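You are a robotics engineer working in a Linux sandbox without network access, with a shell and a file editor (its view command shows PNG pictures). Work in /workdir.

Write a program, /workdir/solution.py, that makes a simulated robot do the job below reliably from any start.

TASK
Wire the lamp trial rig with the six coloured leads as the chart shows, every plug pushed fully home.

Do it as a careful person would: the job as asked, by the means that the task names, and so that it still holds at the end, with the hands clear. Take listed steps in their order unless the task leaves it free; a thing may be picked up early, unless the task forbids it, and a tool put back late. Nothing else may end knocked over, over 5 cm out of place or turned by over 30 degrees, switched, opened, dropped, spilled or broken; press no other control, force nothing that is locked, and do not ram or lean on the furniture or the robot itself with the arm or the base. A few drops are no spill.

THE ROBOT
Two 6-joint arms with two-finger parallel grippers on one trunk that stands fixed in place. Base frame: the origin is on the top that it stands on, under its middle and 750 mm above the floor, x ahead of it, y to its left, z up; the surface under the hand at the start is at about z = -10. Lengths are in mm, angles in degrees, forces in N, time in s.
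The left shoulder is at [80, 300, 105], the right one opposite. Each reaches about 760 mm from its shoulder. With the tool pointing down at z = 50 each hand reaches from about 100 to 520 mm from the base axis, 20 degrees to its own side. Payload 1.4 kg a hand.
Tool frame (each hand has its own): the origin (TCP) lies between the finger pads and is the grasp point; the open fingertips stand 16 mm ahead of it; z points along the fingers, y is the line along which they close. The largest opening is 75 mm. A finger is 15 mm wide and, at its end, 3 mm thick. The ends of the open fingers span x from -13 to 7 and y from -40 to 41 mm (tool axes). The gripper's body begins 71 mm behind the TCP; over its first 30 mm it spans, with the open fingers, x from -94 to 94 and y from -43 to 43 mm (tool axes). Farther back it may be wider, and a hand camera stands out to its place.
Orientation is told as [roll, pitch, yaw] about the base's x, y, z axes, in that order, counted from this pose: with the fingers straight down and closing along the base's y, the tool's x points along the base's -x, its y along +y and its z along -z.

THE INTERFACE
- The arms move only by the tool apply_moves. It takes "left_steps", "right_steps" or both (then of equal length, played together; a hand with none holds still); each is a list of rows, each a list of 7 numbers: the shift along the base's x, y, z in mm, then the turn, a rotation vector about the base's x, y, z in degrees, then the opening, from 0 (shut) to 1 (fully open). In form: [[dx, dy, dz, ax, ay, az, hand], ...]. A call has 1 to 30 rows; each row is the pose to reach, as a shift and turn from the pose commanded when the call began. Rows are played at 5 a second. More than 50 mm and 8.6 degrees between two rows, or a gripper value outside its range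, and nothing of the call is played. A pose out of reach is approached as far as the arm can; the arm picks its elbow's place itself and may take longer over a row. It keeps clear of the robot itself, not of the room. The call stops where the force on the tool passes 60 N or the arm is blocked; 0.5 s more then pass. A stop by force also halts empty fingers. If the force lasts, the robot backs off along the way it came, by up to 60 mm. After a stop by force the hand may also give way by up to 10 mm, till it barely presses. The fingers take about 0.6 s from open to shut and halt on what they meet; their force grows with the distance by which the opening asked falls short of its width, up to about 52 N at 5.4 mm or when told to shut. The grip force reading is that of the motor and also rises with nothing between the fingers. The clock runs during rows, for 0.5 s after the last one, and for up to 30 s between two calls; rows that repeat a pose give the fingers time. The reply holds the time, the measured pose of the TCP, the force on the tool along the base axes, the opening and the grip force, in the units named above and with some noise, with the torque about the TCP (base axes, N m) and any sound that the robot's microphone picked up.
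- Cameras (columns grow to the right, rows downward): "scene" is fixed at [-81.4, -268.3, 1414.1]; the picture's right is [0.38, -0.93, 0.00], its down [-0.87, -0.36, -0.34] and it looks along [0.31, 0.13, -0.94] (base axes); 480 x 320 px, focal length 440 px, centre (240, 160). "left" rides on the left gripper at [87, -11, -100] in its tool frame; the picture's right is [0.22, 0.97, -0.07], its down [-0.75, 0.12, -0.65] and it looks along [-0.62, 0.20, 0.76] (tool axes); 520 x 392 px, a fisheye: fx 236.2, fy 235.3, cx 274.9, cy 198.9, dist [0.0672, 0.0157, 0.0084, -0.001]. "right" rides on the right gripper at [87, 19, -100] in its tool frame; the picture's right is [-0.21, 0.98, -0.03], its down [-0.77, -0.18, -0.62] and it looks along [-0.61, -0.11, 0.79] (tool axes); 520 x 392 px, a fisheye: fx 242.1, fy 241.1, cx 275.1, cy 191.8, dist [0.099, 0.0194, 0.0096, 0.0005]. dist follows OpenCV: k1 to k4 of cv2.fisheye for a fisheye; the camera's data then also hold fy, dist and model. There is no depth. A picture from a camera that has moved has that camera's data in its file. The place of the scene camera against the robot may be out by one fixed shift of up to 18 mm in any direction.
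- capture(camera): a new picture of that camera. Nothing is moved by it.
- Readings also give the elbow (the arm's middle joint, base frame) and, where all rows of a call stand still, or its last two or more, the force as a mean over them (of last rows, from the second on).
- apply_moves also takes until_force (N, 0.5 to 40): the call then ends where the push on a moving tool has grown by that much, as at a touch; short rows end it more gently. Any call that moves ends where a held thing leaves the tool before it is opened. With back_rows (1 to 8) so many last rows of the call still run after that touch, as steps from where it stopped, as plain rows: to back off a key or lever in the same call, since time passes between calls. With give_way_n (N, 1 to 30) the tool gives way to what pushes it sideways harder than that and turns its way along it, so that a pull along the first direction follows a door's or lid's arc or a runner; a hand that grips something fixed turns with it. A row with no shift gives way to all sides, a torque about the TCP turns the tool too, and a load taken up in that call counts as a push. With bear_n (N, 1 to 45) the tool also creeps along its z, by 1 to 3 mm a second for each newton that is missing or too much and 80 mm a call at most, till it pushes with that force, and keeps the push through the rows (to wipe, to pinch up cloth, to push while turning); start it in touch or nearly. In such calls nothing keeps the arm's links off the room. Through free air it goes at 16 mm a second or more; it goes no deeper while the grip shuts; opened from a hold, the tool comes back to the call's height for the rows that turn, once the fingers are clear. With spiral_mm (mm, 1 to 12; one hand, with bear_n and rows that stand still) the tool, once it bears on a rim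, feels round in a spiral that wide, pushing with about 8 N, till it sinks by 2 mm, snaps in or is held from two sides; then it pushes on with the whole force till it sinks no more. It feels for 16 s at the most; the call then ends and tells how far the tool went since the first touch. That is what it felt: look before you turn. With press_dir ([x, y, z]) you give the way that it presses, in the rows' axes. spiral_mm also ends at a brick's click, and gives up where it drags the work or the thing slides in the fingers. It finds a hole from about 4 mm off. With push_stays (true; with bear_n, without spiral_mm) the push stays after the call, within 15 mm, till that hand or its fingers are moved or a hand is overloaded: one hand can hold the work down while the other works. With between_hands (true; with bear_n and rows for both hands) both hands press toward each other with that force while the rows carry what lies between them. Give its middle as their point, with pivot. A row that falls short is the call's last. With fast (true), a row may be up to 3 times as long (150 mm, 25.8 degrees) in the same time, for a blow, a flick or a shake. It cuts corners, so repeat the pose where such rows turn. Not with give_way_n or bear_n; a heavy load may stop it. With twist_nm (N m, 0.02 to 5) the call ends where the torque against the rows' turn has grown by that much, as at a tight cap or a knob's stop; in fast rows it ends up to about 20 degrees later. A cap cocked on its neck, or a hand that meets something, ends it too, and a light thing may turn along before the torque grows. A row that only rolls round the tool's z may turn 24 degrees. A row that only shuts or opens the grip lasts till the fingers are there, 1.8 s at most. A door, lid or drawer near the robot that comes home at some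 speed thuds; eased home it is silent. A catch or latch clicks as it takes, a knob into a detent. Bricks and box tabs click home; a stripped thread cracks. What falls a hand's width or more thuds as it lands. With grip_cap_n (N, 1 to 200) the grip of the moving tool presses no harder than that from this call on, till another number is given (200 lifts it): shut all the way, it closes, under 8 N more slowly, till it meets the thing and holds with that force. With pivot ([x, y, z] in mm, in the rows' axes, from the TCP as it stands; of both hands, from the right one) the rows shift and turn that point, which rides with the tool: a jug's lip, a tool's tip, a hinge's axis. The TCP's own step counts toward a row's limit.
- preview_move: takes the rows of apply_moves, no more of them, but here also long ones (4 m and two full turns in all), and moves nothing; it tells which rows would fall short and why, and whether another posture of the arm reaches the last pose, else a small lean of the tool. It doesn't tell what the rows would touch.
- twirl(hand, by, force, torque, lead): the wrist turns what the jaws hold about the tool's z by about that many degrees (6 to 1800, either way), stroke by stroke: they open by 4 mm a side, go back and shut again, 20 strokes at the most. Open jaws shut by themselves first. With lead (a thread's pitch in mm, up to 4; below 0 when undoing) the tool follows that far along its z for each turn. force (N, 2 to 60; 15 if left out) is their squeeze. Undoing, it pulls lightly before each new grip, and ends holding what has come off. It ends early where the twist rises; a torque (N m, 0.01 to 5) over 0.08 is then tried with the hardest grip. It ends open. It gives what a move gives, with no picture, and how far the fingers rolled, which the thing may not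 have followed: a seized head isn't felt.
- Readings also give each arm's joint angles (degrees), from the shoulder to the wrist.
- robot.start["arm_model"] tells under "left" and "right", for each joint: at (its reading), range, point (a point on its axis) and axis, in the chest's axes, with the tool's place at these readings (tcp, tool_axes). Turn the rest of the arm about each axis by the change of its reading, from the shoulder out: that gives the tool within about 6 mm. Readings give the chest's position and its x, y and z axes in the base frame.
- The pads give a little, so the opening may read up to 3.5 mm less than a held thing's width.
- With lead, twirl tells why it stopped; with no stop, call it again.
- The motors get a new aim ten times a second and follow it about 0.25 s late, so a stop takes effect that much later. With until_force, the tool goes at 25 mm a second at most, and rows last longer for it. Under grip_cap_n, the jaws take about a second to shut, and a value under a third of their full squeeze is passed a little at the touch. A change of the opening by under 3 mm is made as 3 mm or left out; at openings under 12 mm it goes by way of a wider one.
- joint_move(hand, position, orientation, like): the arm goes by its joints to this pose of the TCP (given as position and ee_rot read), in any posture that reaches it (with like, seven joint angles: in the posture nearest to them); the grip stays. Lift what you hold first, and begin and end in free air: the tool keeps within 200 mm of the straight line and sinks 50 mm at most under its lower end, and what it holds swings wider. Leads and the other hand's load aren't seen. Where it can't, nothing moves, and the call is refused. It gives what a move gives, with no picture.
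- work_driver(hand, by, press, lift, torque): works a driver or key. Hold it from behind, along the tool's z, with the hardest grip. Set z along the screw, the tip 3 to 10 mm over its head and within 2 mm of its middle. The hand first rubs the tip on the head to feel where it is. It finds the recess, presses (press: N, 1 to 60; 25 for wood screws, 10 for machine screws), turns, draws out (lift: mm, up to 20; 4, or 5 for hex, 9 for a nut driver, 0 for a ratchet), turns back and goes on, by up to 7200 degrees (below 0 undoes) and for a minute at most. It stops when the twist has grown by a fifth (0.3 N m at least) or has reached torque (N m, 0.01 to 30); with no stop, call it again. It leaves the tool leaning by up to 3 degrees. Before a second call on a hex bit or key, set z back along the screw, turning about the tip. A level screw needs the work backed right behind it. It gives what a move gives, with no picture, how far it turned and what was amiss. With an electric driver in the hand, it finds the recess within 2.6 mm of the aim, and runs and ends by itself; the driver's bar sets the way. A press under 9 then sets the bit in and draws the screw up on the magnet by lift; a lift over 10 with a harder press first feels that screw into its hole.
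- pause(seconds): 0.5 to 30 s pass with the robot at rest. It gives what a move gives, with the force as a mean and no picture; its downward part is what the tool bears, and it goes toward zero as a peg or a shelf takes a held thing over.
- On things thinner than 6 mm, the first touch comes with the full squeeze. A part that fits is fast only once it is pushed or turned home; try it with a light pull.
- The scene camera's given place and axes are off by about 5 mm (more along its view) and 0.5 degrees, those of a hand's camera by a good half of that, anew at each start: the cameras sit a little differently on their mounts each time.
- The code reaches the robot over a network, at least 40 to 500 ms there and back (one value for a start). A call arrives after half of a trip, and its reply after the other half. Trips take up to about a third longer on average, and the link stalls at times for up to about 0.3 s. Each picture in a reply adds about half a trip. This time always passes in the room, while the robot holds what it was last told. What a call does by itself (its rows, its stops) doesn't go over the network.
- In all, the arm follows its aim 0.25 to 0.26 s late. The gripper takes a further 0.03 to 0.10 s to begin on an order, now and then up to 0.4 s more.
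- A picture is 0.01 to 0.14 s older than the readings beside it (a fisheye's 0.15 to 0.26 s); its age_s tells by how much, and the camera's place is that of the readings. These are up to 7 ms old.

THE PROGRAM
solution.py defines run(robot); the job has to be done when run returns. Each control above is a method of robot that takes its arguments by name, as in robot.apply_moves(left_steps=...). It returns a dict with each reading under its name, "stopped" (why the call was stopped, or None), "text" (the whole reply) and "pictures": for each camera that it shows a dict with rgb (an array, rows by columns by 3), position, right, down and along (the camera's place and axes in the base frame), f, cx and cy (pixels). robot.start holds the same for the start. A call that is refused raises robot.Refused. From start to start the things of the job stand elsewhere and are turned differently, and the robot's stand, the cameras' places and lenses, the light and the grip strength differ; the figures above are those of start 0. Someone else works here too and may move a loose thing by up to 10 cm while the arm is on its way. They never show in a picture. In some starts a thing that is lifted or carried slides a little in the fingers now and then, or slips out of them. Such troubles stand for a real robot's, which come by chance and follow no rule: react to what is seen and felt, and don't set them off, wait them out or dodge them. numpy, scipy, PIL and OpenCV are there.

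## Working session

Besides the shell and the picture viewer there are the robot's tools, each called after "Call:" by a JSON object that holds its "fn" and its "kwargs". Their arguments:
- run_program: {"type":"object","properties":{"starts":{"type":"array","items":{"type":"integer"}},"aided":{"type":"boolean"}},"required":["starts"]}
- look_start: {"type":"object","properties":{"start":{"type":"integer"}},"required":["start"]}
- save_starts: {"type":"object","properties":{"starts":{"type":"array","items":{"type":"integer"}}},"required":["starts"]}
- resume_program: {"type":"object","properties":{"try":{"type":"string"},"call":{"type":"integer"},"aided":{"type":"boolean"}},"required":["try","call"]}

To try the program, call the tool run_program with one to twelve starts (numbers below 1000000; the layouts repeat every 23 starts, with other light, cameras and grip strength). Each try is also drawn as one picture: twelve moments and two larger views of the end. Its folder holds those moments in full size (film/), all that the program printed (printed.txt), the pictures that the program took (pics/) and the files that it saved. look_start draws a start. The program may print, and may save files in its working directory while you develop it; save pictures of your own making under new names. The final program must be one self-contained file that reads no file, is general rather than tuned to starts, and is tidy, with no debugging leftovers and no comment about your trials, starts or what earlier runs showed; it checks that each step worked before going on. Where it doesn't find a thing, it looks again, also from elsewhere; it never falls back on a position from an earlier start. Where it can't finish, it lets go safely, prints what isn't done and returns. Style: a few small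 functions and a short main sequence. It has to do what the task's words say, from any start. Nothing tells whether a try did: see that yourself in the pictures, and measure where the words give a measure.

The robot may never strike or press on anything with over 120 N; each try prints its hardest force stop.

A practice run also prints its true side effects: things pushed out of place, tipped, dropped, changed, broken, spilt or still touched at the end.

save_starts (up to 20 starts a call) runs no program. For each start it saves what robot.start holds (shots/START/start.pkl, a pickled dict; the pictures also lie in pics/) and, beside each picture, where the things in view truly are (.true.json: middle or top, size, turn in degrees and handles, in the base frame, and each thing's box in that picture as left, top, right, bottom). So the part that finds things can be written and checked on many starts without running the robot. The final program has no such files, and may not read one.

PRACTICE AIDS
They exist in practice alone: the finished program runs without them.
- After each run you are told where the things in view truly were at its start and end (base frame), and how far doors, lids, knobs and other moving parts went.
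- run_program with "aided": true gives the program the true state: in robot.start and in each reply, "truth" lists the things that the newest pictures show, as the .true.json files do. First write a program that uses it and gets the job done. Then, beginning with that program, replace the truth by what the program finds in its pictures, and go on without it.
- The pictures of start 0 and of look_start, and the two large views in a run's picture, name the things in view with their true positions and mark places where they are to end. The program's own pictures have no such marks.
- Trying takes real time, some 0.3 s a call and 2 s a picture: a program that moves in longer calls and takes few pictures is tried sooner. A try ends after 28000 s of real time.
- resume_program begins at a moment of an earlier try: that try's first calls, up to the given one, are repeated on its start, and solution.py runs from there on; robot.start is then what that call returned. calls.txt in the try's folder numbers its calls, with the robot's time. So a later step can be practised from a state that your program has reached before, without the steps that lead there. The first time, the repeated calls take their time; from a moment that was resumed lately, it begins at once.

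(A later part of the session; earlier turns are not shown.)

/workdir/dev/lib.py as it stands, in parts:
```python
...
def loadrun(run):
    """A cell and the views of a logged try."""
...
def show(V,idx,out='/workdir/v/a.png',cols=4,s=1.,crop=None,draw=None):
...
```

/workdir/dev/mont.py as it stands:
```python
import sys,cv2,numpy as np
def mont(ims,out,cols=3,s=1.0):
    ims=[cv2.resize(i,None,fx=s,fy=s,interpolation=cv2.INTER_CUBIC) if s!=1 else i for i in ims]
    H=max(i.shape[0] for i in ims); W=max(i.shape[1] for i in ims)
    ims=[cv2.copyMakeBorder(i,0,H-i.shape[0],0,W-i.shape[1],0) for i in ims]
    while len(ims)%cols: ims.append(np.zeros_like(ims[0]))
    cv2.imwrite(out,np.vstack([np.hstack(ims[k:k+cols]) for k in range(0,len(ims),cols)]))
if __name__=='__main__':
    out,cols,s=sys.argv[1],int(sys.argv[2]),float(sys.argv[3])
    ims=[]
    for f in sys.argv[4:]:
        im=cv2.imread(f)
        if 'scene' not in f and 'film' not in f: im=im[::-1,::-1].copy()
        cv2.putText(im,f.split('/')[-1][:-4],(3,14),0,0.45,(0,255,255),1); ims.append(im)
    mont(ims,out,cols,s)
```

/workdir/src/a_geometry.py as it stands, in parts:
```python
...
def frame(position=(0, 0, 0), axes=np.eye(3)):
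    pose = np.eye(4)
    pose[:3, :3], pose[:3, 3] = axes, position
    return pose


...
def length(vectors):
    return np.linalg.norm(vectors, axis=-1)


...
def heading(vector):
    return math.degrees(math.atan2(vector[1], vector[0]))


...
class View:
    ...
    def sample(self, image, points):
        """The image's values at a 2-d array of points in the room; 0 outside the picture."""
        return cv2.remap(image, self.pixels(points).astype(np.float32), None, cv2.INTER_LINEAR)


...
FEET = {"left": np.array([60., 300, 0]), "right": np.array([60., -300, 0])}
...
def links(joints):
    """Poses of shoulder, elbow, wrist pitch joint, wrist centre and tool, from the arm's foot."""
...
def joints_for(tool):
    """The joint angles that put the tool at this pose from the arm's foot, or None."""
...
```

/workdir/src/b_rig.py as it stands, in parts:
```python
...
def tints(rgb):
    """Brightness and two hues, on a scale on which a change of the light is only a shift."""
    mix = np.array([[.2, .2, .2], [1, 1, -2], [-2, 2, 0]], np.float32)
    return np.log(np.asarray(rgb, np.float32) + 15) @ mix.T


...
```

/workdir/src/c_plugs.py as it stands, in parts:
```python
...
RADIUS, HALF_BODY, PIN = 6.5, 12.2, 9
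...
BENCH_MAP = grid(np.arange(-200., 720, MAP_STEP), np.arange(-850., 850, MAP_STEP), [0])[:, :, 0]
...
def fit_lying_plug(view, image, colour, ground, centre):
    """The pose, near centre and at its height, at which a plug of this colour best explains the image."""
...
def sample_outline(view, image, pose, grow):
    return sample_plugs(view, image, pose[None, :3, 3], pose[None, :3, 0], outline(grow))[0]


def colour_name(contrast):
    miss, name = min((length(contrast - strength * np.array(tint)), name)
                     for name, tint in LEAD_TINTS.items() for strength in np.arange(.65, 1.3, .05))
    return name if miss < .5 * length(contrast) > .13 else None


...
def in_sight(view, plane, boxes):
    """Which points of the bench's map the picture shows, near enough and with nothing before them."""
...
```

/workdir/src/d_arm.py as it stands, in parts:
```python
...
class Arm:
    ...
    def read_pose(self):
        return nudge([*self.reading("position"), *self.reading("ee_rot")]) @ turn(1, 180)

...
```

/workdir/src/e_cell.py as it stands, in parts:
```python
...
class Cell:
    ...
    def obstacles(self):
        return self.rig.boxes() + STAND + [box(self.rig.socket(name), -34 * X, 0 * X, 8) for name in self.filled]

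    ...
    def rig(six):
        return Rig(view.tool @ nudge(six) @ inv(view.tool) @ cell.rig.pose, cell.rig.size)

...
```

```bash
cd /workdir && cat src/f_plan.py src/g_task.py dev/hook.py
```

```text
# ---------------------------------------------------------------- choosing how to take a plug

HOVER = frame(60 * Z)
STAND_OFF = frame((-20, 0, 28))
# grip: the tool's pose in the plug's axes; lean: the hand's turn about the plug as it is pushed in.
Grasp = namedtuple("Grasp", "arm grip lean", defaults=[0])


def grip_pose(tilt, back=0, flip=0, lean=0):
    """The fingertips at the plug's underside, back mm behind its middle, the hand tilted back by tilt."""
    underside = frame(-back * X) @ turn(2, flip) @ turn(0, lean) @ frame(-RADIUS * Z)
    return underside @ turn(1, 180 - tilt) @ frame((-1 - 5 * np.sign(tilt), 0, -15))


PLUGGING_GRIPS = [grip_pose(tilt, back=8) for tilt in (35, 40, 29)]
MOVING_GRIPS = [grip_pose(tilt, flip=flip) for tilt in (0, 20, -20, 35, -35) for flip in (0, 180)]


def taking_posture(cell, grasp, pose):
    """The joint angles with which a plug that lies at this pose is gripped, or None."""
    joints = cell.fits(grasp.arm, pose @ grasp.grip, gap=3, floor=-8)
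    if joints is not None and cell.fits(grasp.arm, HOVER @ pose @ grasp.grip, gap=6) is not None:
        return joints


def plugging_pose(cell, grasp, socket, place):
    """The tool's pose with the plug's tip at this place before the socket."""
    return cell.rig.socket(socket) @ place @ turn(0, grasp.lean) @ inv(TIP) @ grasp.grip


def ways_to_plug(cell, socket):
    """The most upright grasps with which a plug can be pushed into this socket, the nearer arm first."""
    def works(grasp):
        before, home, beyond = (plugging_pose(cell, grasp, socket, place)
                                for place in (STAND_OFF, frame(PIN * X), frame((20, 0, 40))))
        return grasp.arm.solve(beyond, margin=5) is not None and all(
            cell.fits(grasp.arm, pose, gap=3) is not None for pose in (before, home))

    arms = sorted(cell.arms, key=lambda arm: length(FEET[arm.name] - cell.rig.socket(socket)[:3, 3]))
    for leans in ([0], [-20, 20], [-40, 40], [-55, 55]):
        grasps = list(filter(works, itertools.starmap(Grasp, itertools.product(arms, PLUGGING_GRIPS, leans))))
        if grasps:
            return grasps
    raise Trouble(f"{socket} is out of reach")


def swing(cell, pose, side):
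    """How far a plug is turned away from the rig, counted the way round that leaves its lead unlooped.

    side is 1 for the lead's left end and -1 for its right one."""
    return (heading(pose[:3, 0]) - heading(cell.rig.pose[:, 1]) - 90 * side + 180) % 360 - 180 + 90 * side


def turns_by(start, end, angle):
    """Whether the hand, between these postures, turns by that angle and not the other way round."""
    return start is not None and end is not None and abs((end - start) @ (1, 0, 0, 0, 0, -1) - angle) < 180


def plan_plugging(cell, plug, socket, side):
    for grasp in ways_to_plug(cell, socket):
        end = grasp.arm.solve(plugging_pose(cell, grasp, socket, STAND_OFF))
        if turns_by(taking_posture(cell, grasp, plug.pose), end, -swing(cell, plug.pose, side)):
            return grasp, None


def places_to_lay(cell, plug, socket, side, anchor):
    """Places for a plug and the turn to each; first those that are bare and bend its lead gently."""
    start, mouth = plug.pose[:3, 3], cell.rig.socket(socket)[:3, 3]
    spots = start + cell.random.uniform((-260, -260, 0), (260, 260, 0), (3000, 3))
    swings = cell.random.uniform(-150, 150, len(spots))
    turns = swings - swing(cell, plug.pose, side)
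    bent = apply(plug.pose, 140 * (np.sinc(turns / 360)[:, None] * level(turns / 2) - X))
    costs = length(spots - bent) + .6 * abs(turns) + 1500 * on_map(cv2.blur(cell.clutter, (35, 35)), spots)
    allowed = apply(inv(cell.rig.pose), spots)[:, 1] < -70
    if anchor is not None:
        allowed &= length(spots - anchor) < max(length(start - anchor), length(mouth - anchor))
    return [(frame(spots[i], plug.pose[:3, :3]) @ turn(2, turns[i]), turns[i]) for i in np.argsort(costs) if allowed[i]]


def plan_moving(cell, plug, socket, side, anchor):
    """A grasp and a place to lay the plug from where it can be plugged in, even if it swings back."""
    grasps = itertools.starmap(Grasp, itertools.product(cell.arms, MOVING_GRIPS))
    starts = [(grasp, taking_posture(cell, grasp, plug.pose)) for grasp in grasps]
    starts = [start for start in starts if start[1] is not None]
    later = ways_to_plug(cell, socket)
    for place, angle in places_to_lay(cell, plug, socket, side, anchor) if starts else []:
        swung = (place @ frame(-30 * X) @ turn(2, by) @ frame(30 * X) for by in (-25, 25, 0))
        if all(any(taking_posture(cell, grasp, pose) is not None for grasp in later) for pose in swung):
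            for grasp, joints in starts:
                if turns_by(joints, taking_posture(cell, grasp, place), angle):
                    return grasp, place
    raise Trouble(f"the {plug.colour} plug can't be reached")


# ---------------------------------------------------------------- the job

CHART = {"brown": ("SUPPLY OUT", "SURGE IN"), "black": ("SURGE OUT", "DRIVER IN"),
         "purple": ("DUSK OUT", "DRIVER DIM"), "red": ("DRIVER 1", "COOL IN"),
         "yellow": ("DRIVER 2", "WARM IN"), "white": ("DRIVER 3", "AMBER IN")}
FEELING = [(0, -.3), (0, 2.2), (0, -2.8), (2, 0), (-2, 0)]  # left of and over the hole


def look_at(cell, spot):
    """Looks down on a spot of the bench; tells which points of the map were seen well."""
    postures = [(arm, arm.solve(frame(spot) @ turn(2, yaw) @ turn(1, 180 - tilt) @ frame((-25, 0, -140))))
                for arm in cell.arms for yaw in range(0, 360, 30) for tilt in (-35, -15, 5, 25)]
    for arm, joints in sorted((each for each in postures if each[1] is not None),
                              key=lambda each: length(each[1] - each[0].joints)):
        if cell.clearance(arm, [joints]) > 20:
            with suppress(Trouble):
                cell.travel(arm, joints)
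                return cell.note_bench(arm.look())
    return np.zeros(cell.clutter.shape, bool)


def loose_plugs(cell, colour):
    return [plug for plug in cell.plugs if plug.colour == colour]


def forget(cell, plugs):
    cell.plugs = [plug for plug in cell.plugs if all(plug is not other for other in plugs)]


def search(cell, colour):
    """The loose plugs of a lead; looks over the bench till as many are surely known as there should be."""
    count = len(set(CHART[colour]) - cell.filled)
    middle = np.mean([MODULES[name.split()[0]][0] for name in CHART[colour]])
    offsets = grid(np.arange(-440, 441, 40), np.arange(-280, 161, 40), [0]).reshape(-1, 3)
    spots = apply(cell.rig.pose, offsets[length(offsets).argsort()] + (middle, -210, -SOCKET_HEIGHT))
    doubts = [plug.pose[:3, 3] for plug in loose_plugs(cell, colour) if plug.score < SURE]
    spots = np.vstack([*cell.hints.pop(colour, []), *doubts, spots[(box_distance(STAND, spots) > 10) & (spots[:, 0] > -100)]])
    while sum(plug.score > SURE for plug in loose_plugs(cell, colour)) < count and len(spots):
        spots = spots[~on_map(look_at(cell, spots[0]), spots) & (length(spots - spots[0]) > 70)]
    if not loose_plugs(cell, colour):
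        raise Trouble(f"no loose {colour} plug is to be seen")
    return loose_plugs(cell, colour)[:count]


def holds_plug(arm):
    return 11.2 < arm.reading("width") < 14.3


def hover(cell, grasp, plug):
    """Looks at the plug from just over the place to grip it; gives it as seen, if it still lies there."""
    cell.travel(grasp.arm, grasp.arm.reach(HOVER @ plug.pose @ grasp.grip))
    forget(cell, [plug])
    cell.note_bench(grasp.arm.look())
    for seen in loose_plugs(cell, plug.colour):
        if apart(seen, plug) < 15 and seen.pose[:3, 0] @ plug.pose[:3, 0] > .9:
            return seen


def take(cell, grasp, plug):
    arm = grasp.arm
    cell.hints[plug.colour] = [other.pose[:3, 3] for other in loose_plugs(cell, plug.colour) if other is not plug]
    forget(cell, loose_plugs(cell, plug.colour))
    arm.slide(frame(10 * Z) @ plug.pose @ grasp.grip, rest=0)
    arm.slide(frame(-6 * Z) @ plug.pose @ grasp.grip, step=5, rest=2)
    arm.grip(0)
    held = inv(arm.pose()) @ plug.pose
    arm.tip = frame(held[:3, 3] * (1, 0, 1)) @ turn(1, heading((held[0, 0], -held[2, 0]))) @ TIP
    arm.slide(HOVER @ plug.pose @ grasp.grip, rest=0)
    if not holds_plug(arm):
        raise Trouble(f"the {plug.colour} plug was not gripped")


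def release(arm, away):
    arm.tip = None
    arm.grip(22)
    arm.slide(frame(away) @ arm.pose(), rest=0)
    arm.opening = OPEN


def lay(cell, arm, pose):
    cell.travel(arm, arm.reach(HOVER @ pose), step=20, rest=0)
    arm.slide(pose, rest=1)
    release(arm, HOVER[:3, 3])


def tip_from(mouth, arm):
    return (inv(mouth) @ arm.pose() @ arm.tip)[:3, 3]


def set_on(cell, grasp, socket, mouth, offset):
    """Sets the pin on lightly, again and again till it lands at this offset; gives the mouth as then seen."""
    arm, aim = grasp.arm, np.subtract(offset, (0, 1))
    for _ in range(8):
        here = tip_from(mouth, arm)[1:]
        arm.press(mouth, [(-7, *here, -1)] * 2 + [(depth, *aim, 0) for depth in (-10, -10, -6, -3, 0)] + [(0, *aim, 1.5)] * 3)
        view = arm.look()
        mouth = see_socket(cell, view, socket) @ turn(0, grasp.lean)
        tip, eye = tip_from(mouth, arm), (inv(mouth) @ view.pose)[:3, 3]
        landed = eye + (tip - eye) * eye[0] / (eye[0] - tip[0])
        arm.tip = frame(apply(inv(arm.pose()) @ mouth, landed), arm.tip[:3, :3])
        if length(landed[1:] - offset) < 1.7:
            return mouth
        aim = aim - .5 * (tip[1:] - offset)
    raise Trouble(f"the pin didn't meet {socket}")


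def push_in(arm, mouth):
    """Pushes harder and harder as long as the pin sinks in; tells whether the plug snapped home."""
    arm.heard = ""
    for force in (8, 16, 24, 32, 42):
        place = tip_from(mouth, arm) + 3 * X
        with suppress(Trouble):
            arm.press(mouth, [(*place, push) for push in [force] * 4 + [1] * 3])
        if "snap" in arm.heard:
            return True
        if tip_from(mouth, arm)[0] < min(.1 * force, 2):
            break
    arm.press(mouth, [(0, *place[1:], push) for push in [-2 - tip_from(mouth, arm)[0]] * 3 + [0]])
    return False


def plug_in(cell, grasp, socket):
    arm = grasp.arm
    views = [arm.look()]
    cell.travel(arm, arm.reach(plugging_pose(cell, grasp, socket, STAND_OFF)), step=20, rest=0)
    views.append(arm.look())
    arm.slide(plugging_pose(cell, grasp, socket, frame((-12, 0, 2))), step=8)
    views.append(arm.look())
    arm.tip = see_held(views, arm.tip)
    mouth = see_socket(cell, views[-1], socket) @ turn(0, grasp.lean)
    for offset in FEELING:
        if not holds_plug(arm) or cell.fits(arm, mouth @ frame(PIN * X) @ inv(arm.tip), gap=-100, floor=10) is None:
            raise Trouble(f"the plug for {socket} slipped")
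        mouth = set_on(cell, grasp, socket, mouth, offset)
        if push_in(arm, mouth):
            cell.filled.add(socket)
            return release(arm, cell.rig.pose[:3, :3] @ (0, -10, 40))
    raise Trouble(f"the plug didn't go into {socket}")


def plan(cell, colour):
    """The next step for a lead: a plug, its socket, a grasp, and a place if it has to be laid there first."""
    plugs = sorted(search(cell, colour), key=lambda plug: apply(inv(cell.rig.pose) @ plug.pose, 100 * X)[0])
    ends = [end for end in zip((plugs[0], plugs[-1]), CHART[colour], (1, -1)) if end[1] not in cell.filled]
    anchor = next((cell.rig.socket(name)[:3, 3] for name in CHART[colour] if name in cell.filled), None)
    for end in ends:
        way = plan_plugging(cell, *end)
        if way:
            return *end[:2], *way
    return *ends[0][:2], *plan_moving(cell, *ends[0], anchor)


def step(cell, colour):
    plug, socket, grasp, place = plan(cell, colour)
    plug = hover(cell, grasp, plug)
    if plug is None:
        return
    take(cell, grasp, plug)
    if place is None:
        plug_in(cell, grasp, socket)
    else:
        lay(cell, grasp.arm, place @ grasp.grip)
        cell.hints[colour].append(place[:3, 3])


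def let_go(cell):
    """Lays down what a hand holds, clear of the rig."""
    for arm in cell.arms:
        if arm.tip is not None:
            tip = (arm.pose() @ arm.tip)[:3, 3]
            back = max(apply(inv(cell.rig.pose), tip)[1] + 70, 0) * cell.rig.pose[:3, 1]
            with suppress(Trouble):
                for shift in (-back, (cell.rig.bench() + 12 - tip[2]) * Z):
                    if arm.reading("width") > 2:
                        arm.slide(frame(shift) @ arm.pose(), rest=1)
            with suppress(Trouble):
                release(arm, HOVER[:3, 3])


def wire(cell):
    for colour in ("brown", "purple", "black", "yellow", "white", "red"):
        fails = 0
        for _ in range(10):
            if cell.filled >= set(CHART[colour]):
                break
            try:
                step(cell, colour)
            except Trouble as trouble:
                log("TROUBLE", trouble)
                let_go(cell)
                forget(cell, loose_plugs(cell, colour))
                fails += 1
                if fails == 3:
                    break
    for arm in cell.arms:
        cell.park(arm)
    print("not done:", sorted(set(SOCKETS) - cell.filled))


def run(robot):
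    cell = Cell(robot)
    calibrate(cell)
    wire(cell)
import pickle as _pk, time as _t, traceback as _tb, copy as _cp, os as _os
np.set_printoptions(precision=1,suppress=True,linewidth=200)
VIEWS=[]; CELLS=[]; CALLS=[]; SNAPS={}; EVENTS=[]; _f=open('dev.txt','w'); _t0=_t.time(); _stack=[]
def log(*a): print('%4d %4.0f v%d'%(len(CALLS),max([c[2].get('time_s',0) for c in CALLS[-3:]]+[0]),len(VIEWS)-1),*a,file=_f,flush=True)
_look=Arm.look
def _l(s): v=_look(s); v.call=len(CALLS); v.tip=s.tip; v.why=list(_stack); v.filled=set(CELLS[0].filled); VIEWS.append(v); return v
Arm.look=_l
_ci=Cell.__init__
def _c(s,r): CELLS.append(s); _ci(s,r)
Cell.__init__=_c
def _s(a):
    if isinstance(a,Plug): return '%s%s %.2f'%(a.colour,_s(a.pose),a.score)
    if isinstance(a,Grasp): return '%s(t%.0f,l%d)'%(a.arm.name,np.degrees(np.arctan2(a.grip[0,2],-a.grip[2,2])),a.lean)+'F'*int(a.grip[1,1]<0)
    if isinstance(a,Arm): return a.name
    if isinstance(a,(Cell,View)): return ''
    if isinstance(a,np.ndarray): return '(%.0f,%.0f,%.0f|%.0f)'%(*a[:3,3],heading(a[:3,0])) if a.shape==(4,4) else str(a) if a.size<8 else ''
    if isinstance(a,(tuple,list)): return '['+' '.join(filter(None,map(_s,a)))+']'
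    return '%.2f'%a if isinstance(a,float) else str(a)
def _plain(a):
    if isinstance(a,Arm): return a.name
    if isinstance(a,(Cell,View)): return None
    if isinstance(a,(tuple,list)): return [_plain(x) for x in a]
    return None if isinstance(a,np.ndarray) and a.size>1000 else a
def _state(c):
    d={k:_cp.deepcopy(v) for k,v in c.__dict__.items() if k not in('arms','plugs')}; d['clutter']=d['clutter'].astype(np.float16); d['rig']=tuple(c.rig)
    return dict(cell=d,plugs=[tuple(p) for p in c.plugs],arms=[{k:_cp.deepcopy(v) for k,v in a.__dict__.items() if k not in('robot','reply')} for a in c.arms])
def _wrap(n):
    g=globals()[n]
    def f(*a,**k):
        if n=='step': SNAPS[len(CALLS)]=_state(a[0]); log('== step',_s(a))
        _stack.append(n); c0=len(CALLS)
        try: r=g(*a,**k)
        finally: _stack.pop()
        EVENTS.append((n,c0,len(CALLS),_plain(a),_plain(r)))
        if n=='take': log(n,a[1].arm.reading('width'),a[1].arm.tip[:3,3])
        elif n=='push_in': log(n,r)
        elif n!='step': log(n,_s(a) if n in('look_at',) else '',_s(r))
        return r
    globals()[n]=f
for _n in 'step plan hover take push_in look_at lay drag let_go is_home'.split():
    if _n in globals(): _wrap(_n)
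_ss=see_socket
def see_socket(c,v,n):
    r=_ss(c,v,n); a=v.arm
    if a.tip is not None: log('    F',1.5 if 'set_on' in _stack else 0,'tip',tip_from(r,a))
    return r
_sh=see_held
def see_held(v,t):
    r=_sh(v,t); d=inv(t)@r; log('held(%.1f,%.1f,%.0f)'%(*d[1:3,3],np.degrees(d[2,0]))); return r
_pr=Arm.press
def _p(s,m,rows):
    try: return _pr(s,m,rows)
    finally:
        if rows[0][3]>2: log('    F',rows[0][3],'tip',tip_from(m,s))
Arm.press=_p
class _R:
    def __init__(s,r): s.r=r; s.start=r.start; s.Refused=r.Refused
    def __getattr__(s,n):
        def f(**k):
            r=getattr(s.r,n)(**k); CALLS.append((n,k,{a:b for a,b in r.items() if a!='pictures'}))
            x={a:r[a] for a in set(r)-set(s.start) if 'mean' not in a and 'allow' not in a and a not in('taken','truth','stops so far')}
            if x or r['stopped']: log('EXTRA',x,r['stopped'])
            return r
        return f
_run=run
def _resume(robot,name,call):
    S=_pk.load(open(f'/workdir/runs/{name}/log.pkl','rb'))['snaps'][call]; c=Cell.__new__(Cell); c.__dict__.update(S['cell']); c.clutter=c.clutter.astype(float); c.rig=Rig(*c.rig); CELLS.append(c)
    c.plugs=[Plug(*p) for p in S['plugs']]; c.arms=[]
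    for d in S['arms']: a=Arm.__new__(Arm); a.__dict__.update(d); a.robot=robot; a.reply=robot.start; c.arms.append(a)
    CALLS.extend([('old',{},{})]*call); wire(c)
def run(robot):
    try: _resume(_R(robot),*RESUME) if 'RESUME' in globals() else _run(_R(robot))
    except Exception as e: log(_tb.format_exc()); print('CRASH',repr(e))
    finally:
        c=CELLS[0]; log('end',sorted(set(SOCKETS)-c.filled),'real %.0f'%(_t.time()-_t0))
        _pk.dump(dict(numbers=[*c.rig.pose[:3,3],heading(c.rig.pose[:,1]),c.rig.size],errors=[a.errors for a in c.arms],calls=CALLS,start=robot.start,snaps=SNAPS,events=EVENTS,
                      views=[dict(v.__dict__,arm=v.arm.name,rgb=None) for v in VIEWS]),open('log.pkl','wb'))
```

```bash
cd /workdir && cat dev/lib.py dev/sm.py dev/ed.py dev/build.sh; ls runs/016_start3 runs; python3 dev/sm.py 016_start4
```

```text
import os; os.environ['OPENBLAS_NUM_THREADS']='1'
import sys,glob,pickle,json,time; sys.path.insert(0,'/workdir/dev')
for _f in sorted(glob.glob('/workdir/src/*.py')): exec(compile(open(_f).read(),_f,'exec'))
from mont import mont
from cam import load,truth
np.set_printoptions(precision=2,suppress=True,linewidth=170)
def calviews(f):
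    x,D=pickle.load(open(f,'rb')); S=[]
    for d in D: v=View.__new__(View); v.__dict__.update(d); S.append(v)
    return x,S
def loadrun(run):
    """A cell and the views of a logged try."""
    D=pickle.load(open(f'/workdir/runs/{run}/log.pkl','rb')); g=globals(); old=g['spot_rig']; g['spot_rig']=lambda v:rig_at(*D['numbers'])
    c=Cell(type('R',(),dict(start=D['start'] if 'scene' in D['start'].get('pictures',{}) else load(int(run.split('start')[1]))))); g['spot_rig']=old; c.margin=15
    for a,e in zip(c.arms,D['errors']): a.errors=e
    V=[]
    for d in D['views']: v=View.__new__(View); v.__dict__.update(d); v.arm=c.arms[d['arm']=='right']; V.append(v)
    F=[f for f in sorted(glob.glob(f'/workdir/runs/{run}/pics/*.png'),key=lambda f:int(os.path.basename(f).split('_')[0])) if 'scene' not in f][-len(V):]
    for v,f in zip(V,F):
        v.file=f; assert v.arm.name in os.path.basename(f)
        if v.rgb is None: v.rgb=cv2.imread(f)[...,::-1].copy()
    c.D=D
    return c,V,D['calls']
def show(V,idx,out='/workdir/v/a.png',cols=4,s=1.,crop=None,draw=None):
    ims=[]
    for i in idx:
        im=(255*(V[i].rgb[...,::-1]/255.)**.75).astype(np.uint8); im=cv2.resize(im,None,fx=s,fy=s,interpolation=cv2.INTER_CUBIC)
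        if draw:
            for p,col in draw(V[i]):
                for q in V[i].pixels(p).reshape(-1,2): cv2.circle(im,tuple(((q+.5)*s).astype(int)),1,col,-1)
        if crop:
            x,y=(V[i].pixels(apply(V[i].tool,(0,0,15)))*s).astype(int); w,h=int(crop[0]*s/2),int(crop[1]*s/2); im=im[y-h:y+h,x-w:x+w]
        im=im[::-1,::-1].copy(); cv2.putText(im,str(i),(3,14),0,.5,(0,255,255),1); ims.append(im)
    mont(ims,out,cols)
"""One line for each step of a try: sm.py RUN [first call] [last call] [f]"""
import sys,re
a=sys.argv; lo=int(a[2]) if len(a)>2 else 0; hi=int(a[3]) if len(a)>3 else 1e9; F=len(a)>4; o=''
for l in open(f'/workdir/runs/{a[1]}/dev.txt'):
    m=re.match(r'\s*(\d+)\s+(\d+) v(-?\d+) +(.*)',l)
    if not m or not lo<=int(m[1])<=hi: continue
    t=re.sub(' +',' ',m[4]); w=t.split()
    if w[0]=='==': o+='\n%s v%s %s'%(m[1],m[3],w[2][1:4])
    elif w[0]=='plan': o+=' '+re.sub(r'^\[[a-z]+| None|\]|,-?\d+(?=\|)|,l0|eft|ight','',t[5:])
    elif w[0]=='look_at': o+='.'
    elif w[0]=='hover': o+=' h%s:%s'%(m[3],w[-1][-3:] if w[1]!='None' else 'no')
    elif w[0]=='take': o+=' w'+w[1]
    elif w[0]=='F': o+=' '+t[2:].replace(' tip ','') if F else {'0':'','1.5':'t'}.get(w[1],'p')
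    elif w[0]=='push_in': o+=' IN' if w[-1]=='True' else '|'
    elif w[0]=='EXTRA': o+='' if 'snap' in t or 'stopped' in t else ' '+t[6:50]
    elif w[0]=='TROUBLE': o+=' !'+re.sub(r'the |stopped in | \(.*\)|; the comm.*','',t[8:])
    elif w[0]!='let_go': o+=' '+t.replace(' None','')
print(re.sub(r'\.{4,}',lambda m:'.x%d'%len(m[0]),o))
import re,glob
def sub(f,a,b,all=False):
    f=glob.glob(f'/workdir/src/{f}*.py')[0] if '/' not in f else f
    s=open(f).read(); assert a in s,(f,a); assert all or s.count(a)==1,(f,a,'many'); open(f,'w').write(s.replace(a,b))
def redef(f,name,text):
    """Replaces a function or method."""
    f=glob.glob(f'/workdir/src/{f}*.py')[0]; L=open(f).read().split('\n')
    i=[k for k,l in enumerate(L) if re.match(r'\s*def %s\('%name,l)]; assert len(i)==1,(name,i); i=i[0]; ind=len(L[i])-len(L[i].lstrip()); j=i+1
    while j<len(L) and (not L[j].strip() or len(L[j])-len(L[j].lstrip())>ind): j+=1
    while not L[j-1].strip(): j-=1
    new=text.strip('\n').split('\n') if text.strip() else []
    if not new:
        while j<len(L)-1 and not L[j].strip(): j+=1
    open(f,'w').write('\n'.join(L[:i]+new+L[j:]))
#!/bin/sh
cd /workdir; cat src/*.py "$@" > solution.py; python3 -m py_compile solution.py; rm -rf __pycache__; wc -l solution.py; date
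runs:
003_start0
004_start0
005_start0
005_start23
006_start0
007_start0
008_start0
008_start2
008_start3
009_start0
009_start2
010_start2
011_start0
012_start0
013_start0
014_start0
015_start1
015_start2
015_start3
015_start4
015_start5
015_start6
016_start3
016_start4

runs/016_start3:
calls.txt
dev.txt
film
film.png
log.pkl
pics
printed.txt
solution.py

53 v23 bro (317,181|104) 0.99 SUPPLY OUT l(t-20) (310,333|55) h24:.95 w13.0 lay
64 v24 bro.. (306,335|73) 0.99 SUPPLY OUT l(t40) h27:.94 w12.6 held(0.8,-0.1,-2)pppp IN
91 v32 bro. (282,38|-64) 0.99 SURGE IN l(t35) h34:.95 w13.0 held(0.2,-1.5,0)pppp IN
115 v39 pur (204,263|110) 0.99 DUSK OUT r(t35) h40:.93 w13.0 held(0.8,3.8,0)pppp IN
140 v46 pur. (174,-140|-128) 0.98 DRIVER DIM l(t35) h48:no
146 v48 pur. (175,-139|-130) 0.99 DRIVER DIM l(t35) h50:no
150 v50 pur. (174,-141|-129) 0.98 DRIVER DIM l(t35) h52:.96 w12.6 held(0.5,-2.0,0)pp|p|p| !pin didn't meet DRIVER DIM
208 v72 pur. (274,-133|-53) 0.92 DRIVER DIM r(t35) h74:no
213 v74 pur. (274,-132|-53) 0.98 DRIVER DIM r(t35) h76:.93 w13.0 held(0.0,-1.5,0) !pin didn't meet DRIVER DIM
246 v87 pur.x21 (258,-130|-56) 0.78 DRIVER DIM r(t29) h106:no
286 v106 pur.x21 !no loose purple plug is to be seen
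329 v125 bla (203,7|-125) 0.93 DRIVER IN l(t35) h126:.87 w13.0 held(0.2,-1.8,-1)p|p|pppp IN
364 v136 bla.x4 (249,161|84) 0.89 SURGE OUT r(t35) h141:.89 w12.6 held(0.2,0.3,-0)pppp IN
398 v147 yel (311,-243|87) 0.95 DRIVER 2 r(t35) h148:.94 w13.0 held(0.2,-1.5,0)pppp IN
417 v152 yel.x5 (275,-437|-87) 0.97 WARM IN r(t35) h158:.95 w13.0 held(0.2,-2.1,-1)pppp IN
449 v163 whi (164,-475|-119) 0.95 AMBER IN r(t35) h164:.89 w13.0 held(0.0,-1.5,0)ppppp|ppp IN
488 v175 whi. (131,-216|90) 0.85 DRIVER 3 r(t-35) (225,-465|-88) h177:.80 w13.0 lay
502 v177 whi. (265,-399|-28) 0.85 DRIVER 3 r(t20) (259,-448|-48) h179:.94 w13.0 lay
514 v179 whi. (269,-408|-31) 0.92 DRIVER 3 r(t29) h181:.92 w13.0 held(0.2,-1.2,-0)pppp IN
535 v185 red (249,-152|13) 1.00 DRIVER 1 r(t35) h186:no
538 v186 red (247,-157|90) 0.93 DRIVER 1 r(t35) h187:.92 w13.0 held(0.0,-0.5,-0)ppp IN
556 v191 red.x5 (195,-490|-142) 0.97 COOL IN r(t35) h197:.94 w13.0 held(0.0,-1.2,-1)ppp IN end ['DRIVER DIM'] real 1224
```

```bash
cd /workdir && cat > dev/t.py <<'E'
exec(open('/workdir/dev/lib.py').read())
c,V,C=loadrun('016_start3')
show(V,[28,29,128,130],cols=2,s=1.2)
E
python3 dev/t.py; python3 dev/sm.py 016_start3 131 199 f; python3 dev/sm.py 016_start3 246 325 f;
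```

```text
131 v52 pur... (204,151|123) 0.95 DUSK OUT r(t35) h56:.95 w12.4 held(0.2,-1.3,-0) 0[-14.8 3.3 6.4] 0[ 0.5 -1.9 3.9] 0[0. 0.3 3.2] 0[ 0.3 -0.7 -0.6] 8[ 0.8 -0.4 1.4]| 0[ 1. -0.3 1.4] 8[-0.4 0.2 1.5]| 0[-1.2 -2.1 -6.8] 0[ 0. 3.2 -0.6] 0[ 0. -2.2 -6.5] 0[0.7 0.3 0.9] 0[-0.5 -0.6 -2.3] 8[ 0.2 -0.4 -1.7]| 0[-0.2 2.4 2.1] 0[0.1 1.2 1. ] 8[0.4 0.7 0.3]| 0[-0.1 -2.2 -4.7] 0[-0. -3.6 -5.1] 0[-0.2 0.9 4.7] 0[ 0.1 -4.6 -1.1] 0[ 0.3 -0.9 1.2] 0[-0.3 1. 3.6] 0[ 0. -6.5 -7.3] 0[-0.1 0.7 3.8] !pin didn't meet DUSK OUT

246 v91 bla.x23 (158,51|-135) 0.79 DRIVER IN l(t35) h110:.87 w12.4 held(0.5,-0.5,-0) 0[-13.7 -2.2 6. ] 0[1.5 1.5 4. ] 0[-0.4 0.5 -0.6] 8[1.3 1.2 0.6] 16[1.3 1.3 0.7]| 0[-0.9 1. 1. ] 0[-0.6 0.5 0.2] 0[-0.5 1.2 0.2] 0[-1.8 0.4 0.7] 0[-1.5 -0.1 -0.2] 0[0.1 0.6 0.3] 0[-2.8 0.5 -0.4] 0[ 1.3 -2.5 6. ] !pin didn't meet DRIVER IN
```

View /workdir/v/a.png

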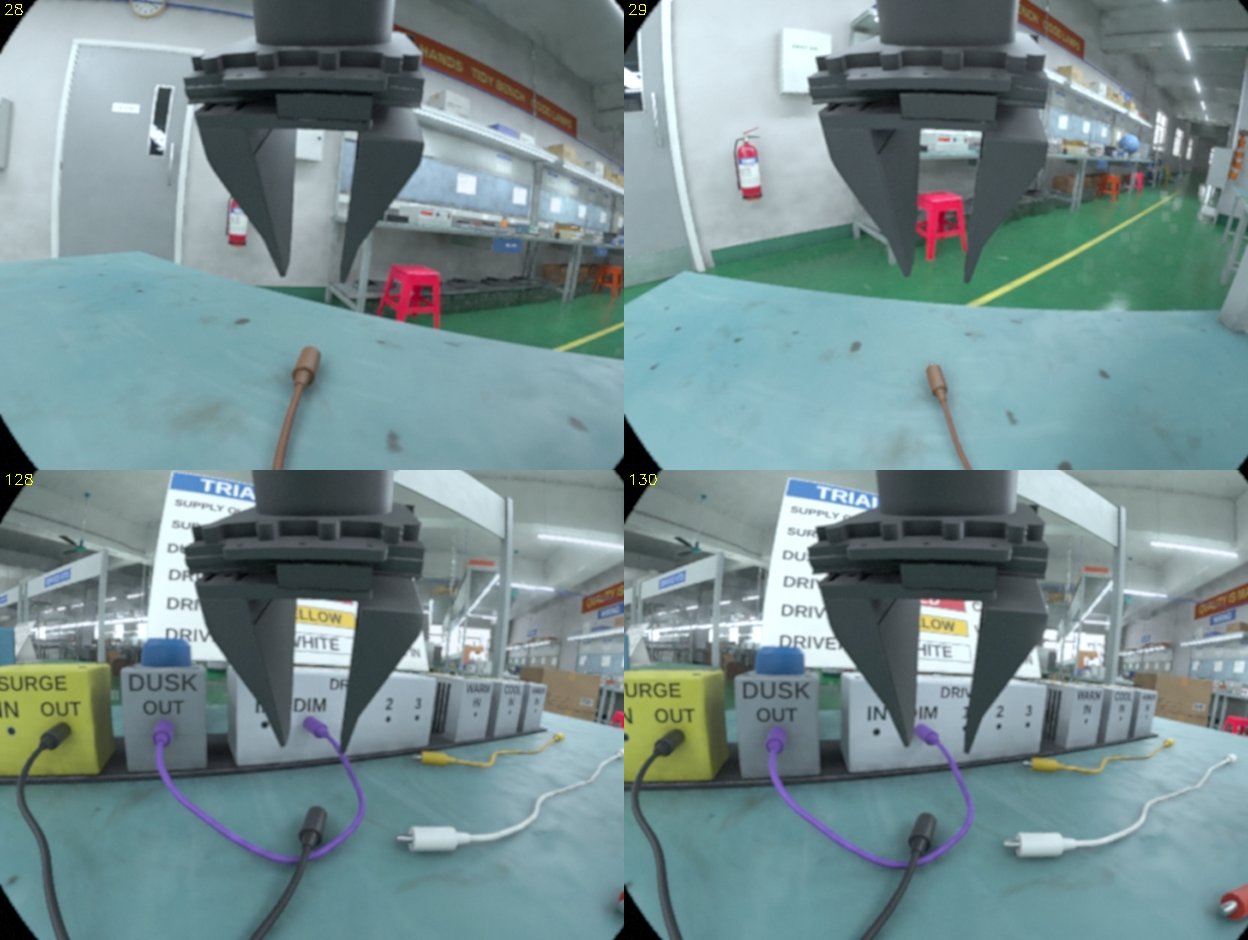

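```bash
cd /workdir && cat > dev/t_why.py <<'E'
exec(open('/workdir/dev/lib.py').read())
c,V,C=loadrun(sys.argv[1])
for k in map(int,sys.argv[2:]):
    view=V[k]; c.filled=view.filled
    plane = BENCH_MAP + (c.rig.bench() + RADIUS) * Z
    seen = in_sight(view, plane, c.obstacles())
    image, flat = tints(view.rgb), cv2.medianBlur(view.sample(view.rgb, plane), 3)
    around = cv2.blur(flat * (1. * seen[..., None]), (45, 45)) / (cv2.blur(1. * seen, (45, 45))[..., None] + 1e-6)
    flat[~seen] = around[~seen]
    bench = tints(cv2.medianBlur(flat, 41))
    contrast = length(tints(flat) - bench)
    thick = cv2.GaussianBlur(cv2.erode(contrast, np.ones((3, 3))), (0, 0), 2.5)
    print('view',k)
    for i, j in np.argwhere((thick == cv2.dilate(thick, np.ones((9, 9)))) & (thick > .12) & seen):
        if length(plane[i,j,:2]-view.tool[:2,3])>60: continue
        colour = tints(np.median(flat[max(i - 2, 0):i + 3, max(j - 2, 0):j + 3], (0, 1)))
        pose, s0 = fit_lying_plug(view, image, colour, bench[i, j], plane[i, j])
        colour, shadow = (np.median(sample_outline(view, image, pose, grow), 0) for grow in (-4, 2.5))
        name = colour_name(colour - bench[i, j])
        p2,s=fit_lying_plug(view, image, colour, shadow, pose[:3, 3])
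        print(' ',plane[i,j],pose[:3,3],'%.0f %.2f'%(heading(pose[:,0]),s0),name,colour-bench[i,j],p2[:3,3],'%.0f %.2f'%(heading(p2[:,0]),s))
E
python3 dev/t_why.py 016_start3 27 28 29 30 127 128 129 130; python3 dev/t_why.py 016_start4 47 48 49 50 52 73 74 105 106
```

```text
view 27
  [184.   224.     6.76] [175.3  229.6    6.76] -45 0.52 purple [-0.08 -0.4  -0.63] [175.7  229.2    6.76] -45 0.52
  [206.   212.     6.76] [192.7  217.     6.76] -40 0.54 purple [-0.07 -0.35 -0.57] [192.7  217.     6.76] -40 0.54
view 28
  [320.   492.     6.76] [324.   493.3    6.76] -150 0.47 None [-0.04  0.13 -0.13] [321.3  490.6    6.76] -139 0.57
  [332.   554.     6.76] [333.7  551.6    6.76] -61 0.75 brown [-0.36  0.92 -1.07] [333.   553.     6.76] -61 0.75
view 29
  [330.   556.     6.76] [329.   560.     6.76] 114 0.97 brown [-0.24  0.97 -1.05] [329.3  559.7    6.76] 113 0.97
view 30
  [320.   492.     6.76] [324.7  493.     6.76] -142 0.47 None [-0.04  0.14 -0.15] [324.4  491.3    6.76] -150 0.52
  [332.   554.     6.76] [334.3  551.3    6.76] -62 0.74 brown [-0.21  0.88 -1.03] [334.6  550.9    6.76] -62 0.74
view 127
view 128
  [326.    30.     6.76] [327.3   30.4    6.76] 158 0.67 black [-0.32  0.2  -0.54] [327.3   30.8    6.76] 157 0.68
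view 129
  [324.    30.     6.76] [337.6   25.7    6.76] -30 0.83 black [-0.4   0.27 -0.51] [337.    25.7    6.76] -30 0.81
view 130
  [326.    32.     6.76] [327.3   33.     6.76] 159 0.67 black [-0.3   0.22 -0.55] [329.    32.     6.76] 160 0.68
  [336.    72.     6.76] [346.    73.3    6.76] -140 0.47 None [ 0.01 -0.03 -0.02] [356.4   82.3    6.76] 25 0.23
view 47
  [202.  -62.    4.4] [207.7 -49.6   4.4] 79 0.53 purple [-0.06 -0.45 -0.6 ] [207.7 -49.6   4.4] 79 0.52
  [204.   10.    4.4] [203.7   8.7   4.4] -125 0.88 black [-0.42  0.15 -0.45] [204.    9.    4.4] -125 0.90
  [252.  -18.    4.4] [258.6 -17.3   4.4] -180 0.51 purple [-0.08 -0.38 -0.48] [259.  -17.    4.4] -180 0.49
view 48
  [ 142.  -158.     4.4] [ 133.7 -164.4    4.4] 158 0.41 None [ 0.03 -0.01  0.12] [ 136.  -161.1    4.4] -6 0.31
  [ 168.  -180.     4.4] [ 161.7 -189.3    4.4] -140 0.47 brown [-0.15  0.47 -0.96] [ 163.7 -187.3    4.4] -143 0.49
  [ 180.  -136.     4.4] [ 182.3 -131.4    4.4] 57 0.71 purple [-0.05 -0.74 -0.82] [ 182.3 -131.4    4.4] 57 0.71
  [ 200.  -164.     4.4] [ 213.  -166.3    4.4] -164 0.45 None [0.05 0.03 0.07] [ 224.  -158.3    4.4] 157 0.22
view 49
  [ 178.  -136.     4.4] [ 175.3 -139.4    4.4] -130 0.99 purple [-0.02 -0.79 -0.88] [ 175.3 -139.4    4.4] -130 0.99
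  [208.  -82.    4.4] [204.  -94.    4.4] 66 0.50 purple [-0.09 -0.49 -0.54] [202.  -98.    4.4] 61 0.52
view 50
  [ 166.  -180.     4.4] [ 160.7 -189.     4.4] -140 0.46 brown [-0.14  0.48 -0.98] [ 160.7 -188.7    4.4] -141 0.51
  [ 180.  -134.     4.4] [ 176.  -138.7    4.4] -131 0.96 purple [-0.03 -0.76 -0.85] [ 181.7 -131.     4.4] 56 0.72
view 52
  [ 166.  -180.     4.4] [ 159.  -190.     4.4] -140 0.47 brown [-0.11  0.44 -0.93] [ 159.  -190.     4.4] -140 0.50
  [ 180.  -134.     4.4] [ 174.7 -139.6    4.4] -130 0.95 purple [-0.02 -0.75 -0.85] [ 174.7 -139.9    4.4] -130 0.96
  [210.  -80.    4.4] [207.  -84.3   4.4] 72 0.50 purple [-0.1  -0.46 -0.46] [203.7 -94.9   4.4] 64 0.50
view 73
  [204.   10.    4.4] [203.7   7.7   4.4] -124 0.89 black [-0.42  0.13 -0.49] [203.7   7.7   4.4] -124 0.93
  [214.  -44.    4.4] [217.4 -51.7   4.4] 116 0.54 purple [-0.09 -0.48 -0.58] [219.1 -53.7   4.4] 117 0.54
view 74
  [ 244.  -154.     4.4] [ 246.  -153.7    4.4] 12 0.98 red [-0.26  1.22 -2.19] [ 246.  -153.7    4.4] 12 0.98
  [ 272.  -130.     4.4] [ 273.3 -132.3    4.4] -52 0.93 purple [-0.09 -0.86 -1.08] [ 269.6 -128.6    4.4] 133 0.70
view 105
  [ 132.  -484.     4.4] [ 132.3 -485.7    4.4] -94 0.95 red [-0.17  1.24 -2.3 ] [ 132.3 -485.4    4.4] -94 0.97
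view 106
  [ 246.  -152.     4.4] [ 246.  -152.4    4.4] 13 0.94 red [-0.26  1.22 -2.26] [ 245.7 -152.4    4.4] 14 0.95
```

```bash
cd /workdir && grep -l "spiral_mm" runs/*/solution.py dev/*; grep -n "spiral_mm" runs/*/solution.py | cut -c1-260; for r in $(grep -l spiral_mm runs/*/solution.py); do echo $r; head -c 2500 $(dirname $r)/printed.txt; ls $(dirname $r); done
```

```text
runs/006_start0/solution.py
dev/e4.py
runs/006_start0/solution.py:90:    r=b.call('apply_moves',left_steps=[[0,0,0,0,0,0,0]]*10,bear_n=30,spiral_mm=5,press_dir=[float(x) for x in n]); print(r['text'],r['stopped'],time.time()-t,true('left')[0]); look('left','right')
runs/006_start0/solution.py
to left [-0.57  0.18 -2.06] [-0.16  0.25  0.2  -0.1   0.24 -0.16] [2.0, 0.3, 0.8] 75.0 0.0
to right [ 0.5   0.26 -5.1 ] [ 0.04  0.87  0.09 -0.29 -0.16  0.12] [0.5, -0.2, 0.5] 75.0 0.1
   truth [298.0, 231.0, -3.0] 26.0 90 [-18.75 110.21 101.66]
   truth [358.0, -30.0, -3.0] 170.0 90 [ -78.75 -150.78   99.66]
to left [-0.32 -0.38 -1.88] [-0.03  0.2   0.2  -0.24 -0.12 -0.03] [1.9, -1.6, 0.5] 75.0 0.1
   truth [298.0, 231.0, -3.0] 26.0 90 [111.34  18.67 101.11]
   truth [358.0, -30.0, -3.0] 170.0 90 [-149.66   78.67  100.78]
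to right [-2.28 -1.68  0.01] [-0.36 -0.7   0.38  0.29  0.22 -0.2 ] [-0.5, -0.2, -2.3] 75.0 0.0
to left [ 1.66  2.48 -1.91] [ 0.31 -0.18  0.71 -0.63  0.17  0.2 ] [-1.9, 0.8, -1.7] 30.1 0.1
   truth [298.0, 231.0, -3.0] 26.0 90 [ 227.65 -105.07  -83.15]
   truth [358.0, -30.0, -3.0] 170.0 90 [20.61 -1.51 51.51]
to right [-10.82 -13.19 -14.29] [-0.25 -0.07  2.88 -0.16  0.48 -0.55] [-1.0, -1.7, -0.8] 75.0 0.0
to left [10.7  -8.12 18.72] [ 0.78 -1.31 -1.24 -1.2  -1.78 -0.45] [2.6, 3.8, 5.8] 29.9 0.1
   truth [298.0, 231.0, -3.0] 26.0 90 [ 215.22 -114.93 -122.59]
   truth [358.0, -30.0, -3.0] 170.0 90 [ 17.97 -13.16  27.27]
to left [12.86 -8.95 24.51] [ 0.76 -1.8  -1.8  -0.69 -1.45 -0.42] [1.6, 4.3, 9.4] 29.6 0.1
   truth [298.0, 231.0, -3.0] 26.0 90 [ 213.54 -117.08 -125.93]
   truth [358.0, -30.0, -3.0] 170.0 90 [ 16.91 -15.69  24.99]
to left [ 12.71 -10.54  27.81] [ 0.77 -2.14 -1.87 -0.72 -1.92 -0.59] [2.3, 4.0, 10.1] 29.4 0.2
   truth [298.0, 231.0, -3.0] 26.0 90 [ 212.96 -117.22 -129.78]
   truth [358.0, -30.0, -3.0] 170.0 90 [ 18.01 -15.8   23.28]
time_s: 24.1
left_position: [373.4, -21.7, 17.5]
left_ee_rot: [2.3, -35.6, -100.1]
left_ft_force: [2.5, 1.3, 6.0]
left_mean force: [2.03, 1.93, 5.69]
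left_moment: [-0.31, 0.51, -0.03]
left_width: 0.0
left_grasp_force: 36.3
left_joint angles: [39.4, 29.0, 0.0, 95.5, 34.1, 60.8, -54.3]
left_elbow: [174.0, 205.9, 336.0]
right_position: [281.6, -60.2, 16.3]
right_ee_rot: [0.7, -30.1, 23.6]
right_ft_force: [-1.6, -2.3, -3.1]
right_mean force: [-1.35, -2.67, -2.07]
right_moment: [0.13, -0.03, -0.07]
right_width: 74.9
right_grasp_force: 0.1
right_joint angles: [50.6, 2.0, 0.0, 130.5, 20.0, 102.5, 23.7]
right_elbow: [78.1, -278.0, 369.0]
left joints allow a turn about the tool's z of: [60.0, -180.0]
chest position: [0.1, -0.0, 104.9]
chest axes: [[1.0, 0.0, 0.0], [0.0, 1.0, 0.0], [0.0, 0.0, 1.0]]
   truth [298.0, 231.0, -3.0] 26.0 90 [ 205.97 -111.92 -130.68]
   truth [358.0, -30.0, -3.0] 170.0 90 [ 6.0calls.txt
film
film.png
log.pkl
pics
printed.txt
solution.py
```

```bash
cd /workdir && cat > dev/t.py <<'E'
exec(open('/workdir/dev/lib.py').read())
c,V,C=loadrun('016_start3')
# reconstruct aims
a=c.arms[1]; S=c.D['snaps'][131]['arms'][1]; aim=S['aim']
for k in range(131,197):
    n,kw,r=C[k]
    if n=='apply_moves' and 'right_steps' in kw:
        T=links(aim)[-1]; rows=np.array(kw['right_steps']); 
        aims=[joints_for(frame(T[:3,3]+w[:3],Rotation.from_rotvec(w[3:6],degrees=True).as_matrix()@T[:3,:3])) for w in rows]; aim=aims[-1]
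        a.reply=r; q=joints_for(frame(-FEET['right'])@a.read_pose())
        if k>146: print(k,len(rows),'aim',aim,'q-aim',q-aim,r['right_ft_force'])
E
python3 dev/t.py
```

```text
148 8 aim [ 53.51  48.14  57.23  58.48 -27.84  45.48] q-aim [ 0.22 -1.56  0.34  0.04  0.9   0.49] [-0.2, -1.0, 0.3]
150 10 aim [ 51.97  49.79  53.33  58.27 -27.94  44.4 ] q-aim [ 0.46 -1.26  1.13  1.5   0.9   0.49] [-2.9, -2.0, -0.7]
152 10 aim [ 52.19  49.48  54.18  57.69 -27.94  44.71] q-aim [ 0.34 -0.98  0.66  1.33  0.89  0.45] [-2.1, -1.8, 0.0]
154 10 aim [ 52.15  49.48  54.54  57.33 -27.95  44.53] q-aim [ 0.28 -1.06  1.32  0.82  0.96  0.48] [-2.2, -3.4, -1.3]
156 9 aim [ 51.85  49.79  53.14  58.75 -27.41  44.18] q-aim [ 0.53 -0.78  1.22  0.47  0.33  0.35] [-3.2, -2.1, -1.2]
157 4 aim [ 52.37  49.26  54.26  59.37 -26.82  44.45] q-aim [-0.03 -0.3   0.3  -0.36 -0.08 -0.08] [-0.8, -0.7, 1.2]
158 10 aim [ 52.04  49.4   53.35  58.54 -27.89  44.51] q-aim [ 0.53 -0.16  0.45  1.29  0.43  0.41] [-3.3, -2.8, -2.6]
160 9 aim [ 51.81  49.8   52.5   59.33 -27.39  44.1 ] q-aim [ 0.69 -0.45  0.99  0.8   0.21  0.43] [-3.6, -3.1, -3.0]
161 4 aim [ 52.34  49.26  53.63  59.95 -26.81  44.37] q-aim [ 0.23 -0.06  0.16 -0.04 -0.19  0.  ] [-0.8, -0.1, 0.2]
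162 10 aim [ 51.98  49.24  54.63  57.36 -27.86  44.4 ] q-aim [0.4  0.03 0.84 1.2  0.85 0.56] [-2.4, -1.3, 0.1]
164 10 aim [ 52.13  49.6   53.61  58.1  -27.91  44.52] q-aim [ 0.61 -0.41  0.77  0.83  0.84  0.54] [-3.0, -2.7, -1.5]
166 10 aim [ 52.02  48.99  54.83  57.43 -27.88  44.44] q-aim [0.35 0.11 0.86 0.91 0.87 0.28] [-1.9, -1.2, -0.1]
168 10 aim [ 52.09  49.38  53.67  58.18 -27.86  44.6 ] q-aim [ 0.39 -0.26  0.37  1.47  0.91  0.43] [-1.6, -2.2, -0.9]
170 10 aim [ 52.04  49.31  54.22  57.69 -27.85  44.48] q-aim [ 0.41 -0.16  0.5   1.44  0.87  0.52] [-1.5, -2.3, -1.3]
172 9 aim [ 51.86  49.57  53.67  58.37 -27.38  44.15] q-aim [ 0.58 -0.34  0.66  1.03  0.38  0.48] [-1.9, -1.8, -0.8]
173 4 aim [ 52.39  49.05  54.77  59.   -26.8   44.43] q-aim [ 0.19  0.07 -0.32  1.19  0.41  0.05] [-0.2, 0.2, -0.7]
174 10 aim [ 52.19  49.73  52.93  58.63 -27.92  44.62] q-aim [ 0.32 -0.7   1.01  0.88  1.42  0.36] [-1.9, -0.2, -0.8]
176 10 aim [ 52.19  49.56  53.59  58.18 -27.95  44.6 ] q-aim [ 0.34 -0.39  0.3   1.54  1.21  0.62] [-1.3, -2.6, -0.7]
178 9 aim [ 52.02  50.03  52.05  59.62 -27.46  44.32] q-aim [ 0.41 -0.37  0.81  0.95  0.72  0.16] [-1.3, -0.6, 1.0]
179 4 aim [ 52.55  49.49  53.19  60.23 -26.87  44.59] q-aim [-0.    0.19 -0.29  0.29  0.13 -0.1 ] [0.1, 1.0, 0.0]
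180 10 aim [ 51.95  48.55  55.09  57.55 -27.83  44.37] q-aim [0.32 0.31 0.68 0.76 1.   0.35] [-0.9, 0.5, -1.3]
182 10 aim [ 51.85  48.79  54.3   58.05 -27.76  44.25] q-aim [0.32 0.06 1.42 0.56 1.   0.55] [-2.7, -1.2, -0.3]
184 10 aim [ 51.96  49.05  53.28  58.84 -27.79  44.39] q-aim [ 0.54 -0.26  0.59  0.99  1.02  0.61] [-2.7, -0.1, -0.2]
186 10 aim [ 51.84  48.5   54.57  58.09 -27.83  44.33] q-aim [0.26 0.07 0.7  1.34 1.13 0.52] [-2.4, 0.0, 0.3]
188 10 aim [ 51.95  48.94  53.94  58.33 -27.83  44.41] q-aim [ 0.39 -0.42  1.1   0.69  1.1   0.48] [-2.6, -2.1, -0.4]
190 10 aim [ 51.85  48.84  54.22  58.14 -27.82  44.28] q-aim [ 0.58 -0.26  0.31  1.09  1.17  0.5 ] [-2.9, -1.0, -0.3]
192 10 aim [ 51.77  48.29  55.55  57.3  -27.78  44.27] q-aim [0.2  0.31 1.09 0.9  1.04 0.54] [-4.1, -1.6, -0.9]
194 10 aim [ 51.92  49.05  53.41  58.73 -27.8   44.41] q-aim [ 0.54 -0.48  1.04  0.65  1.11  0.51] [-2.6, -3.2, -1.7]
196 6 aim [ 59.65  37.98  72.15  55.17 -29.87  52.68] q-aim [-0.11  1.99 -1.12  0.77  1.07 -0.69] [1.3, 3.2, -0.9]
```

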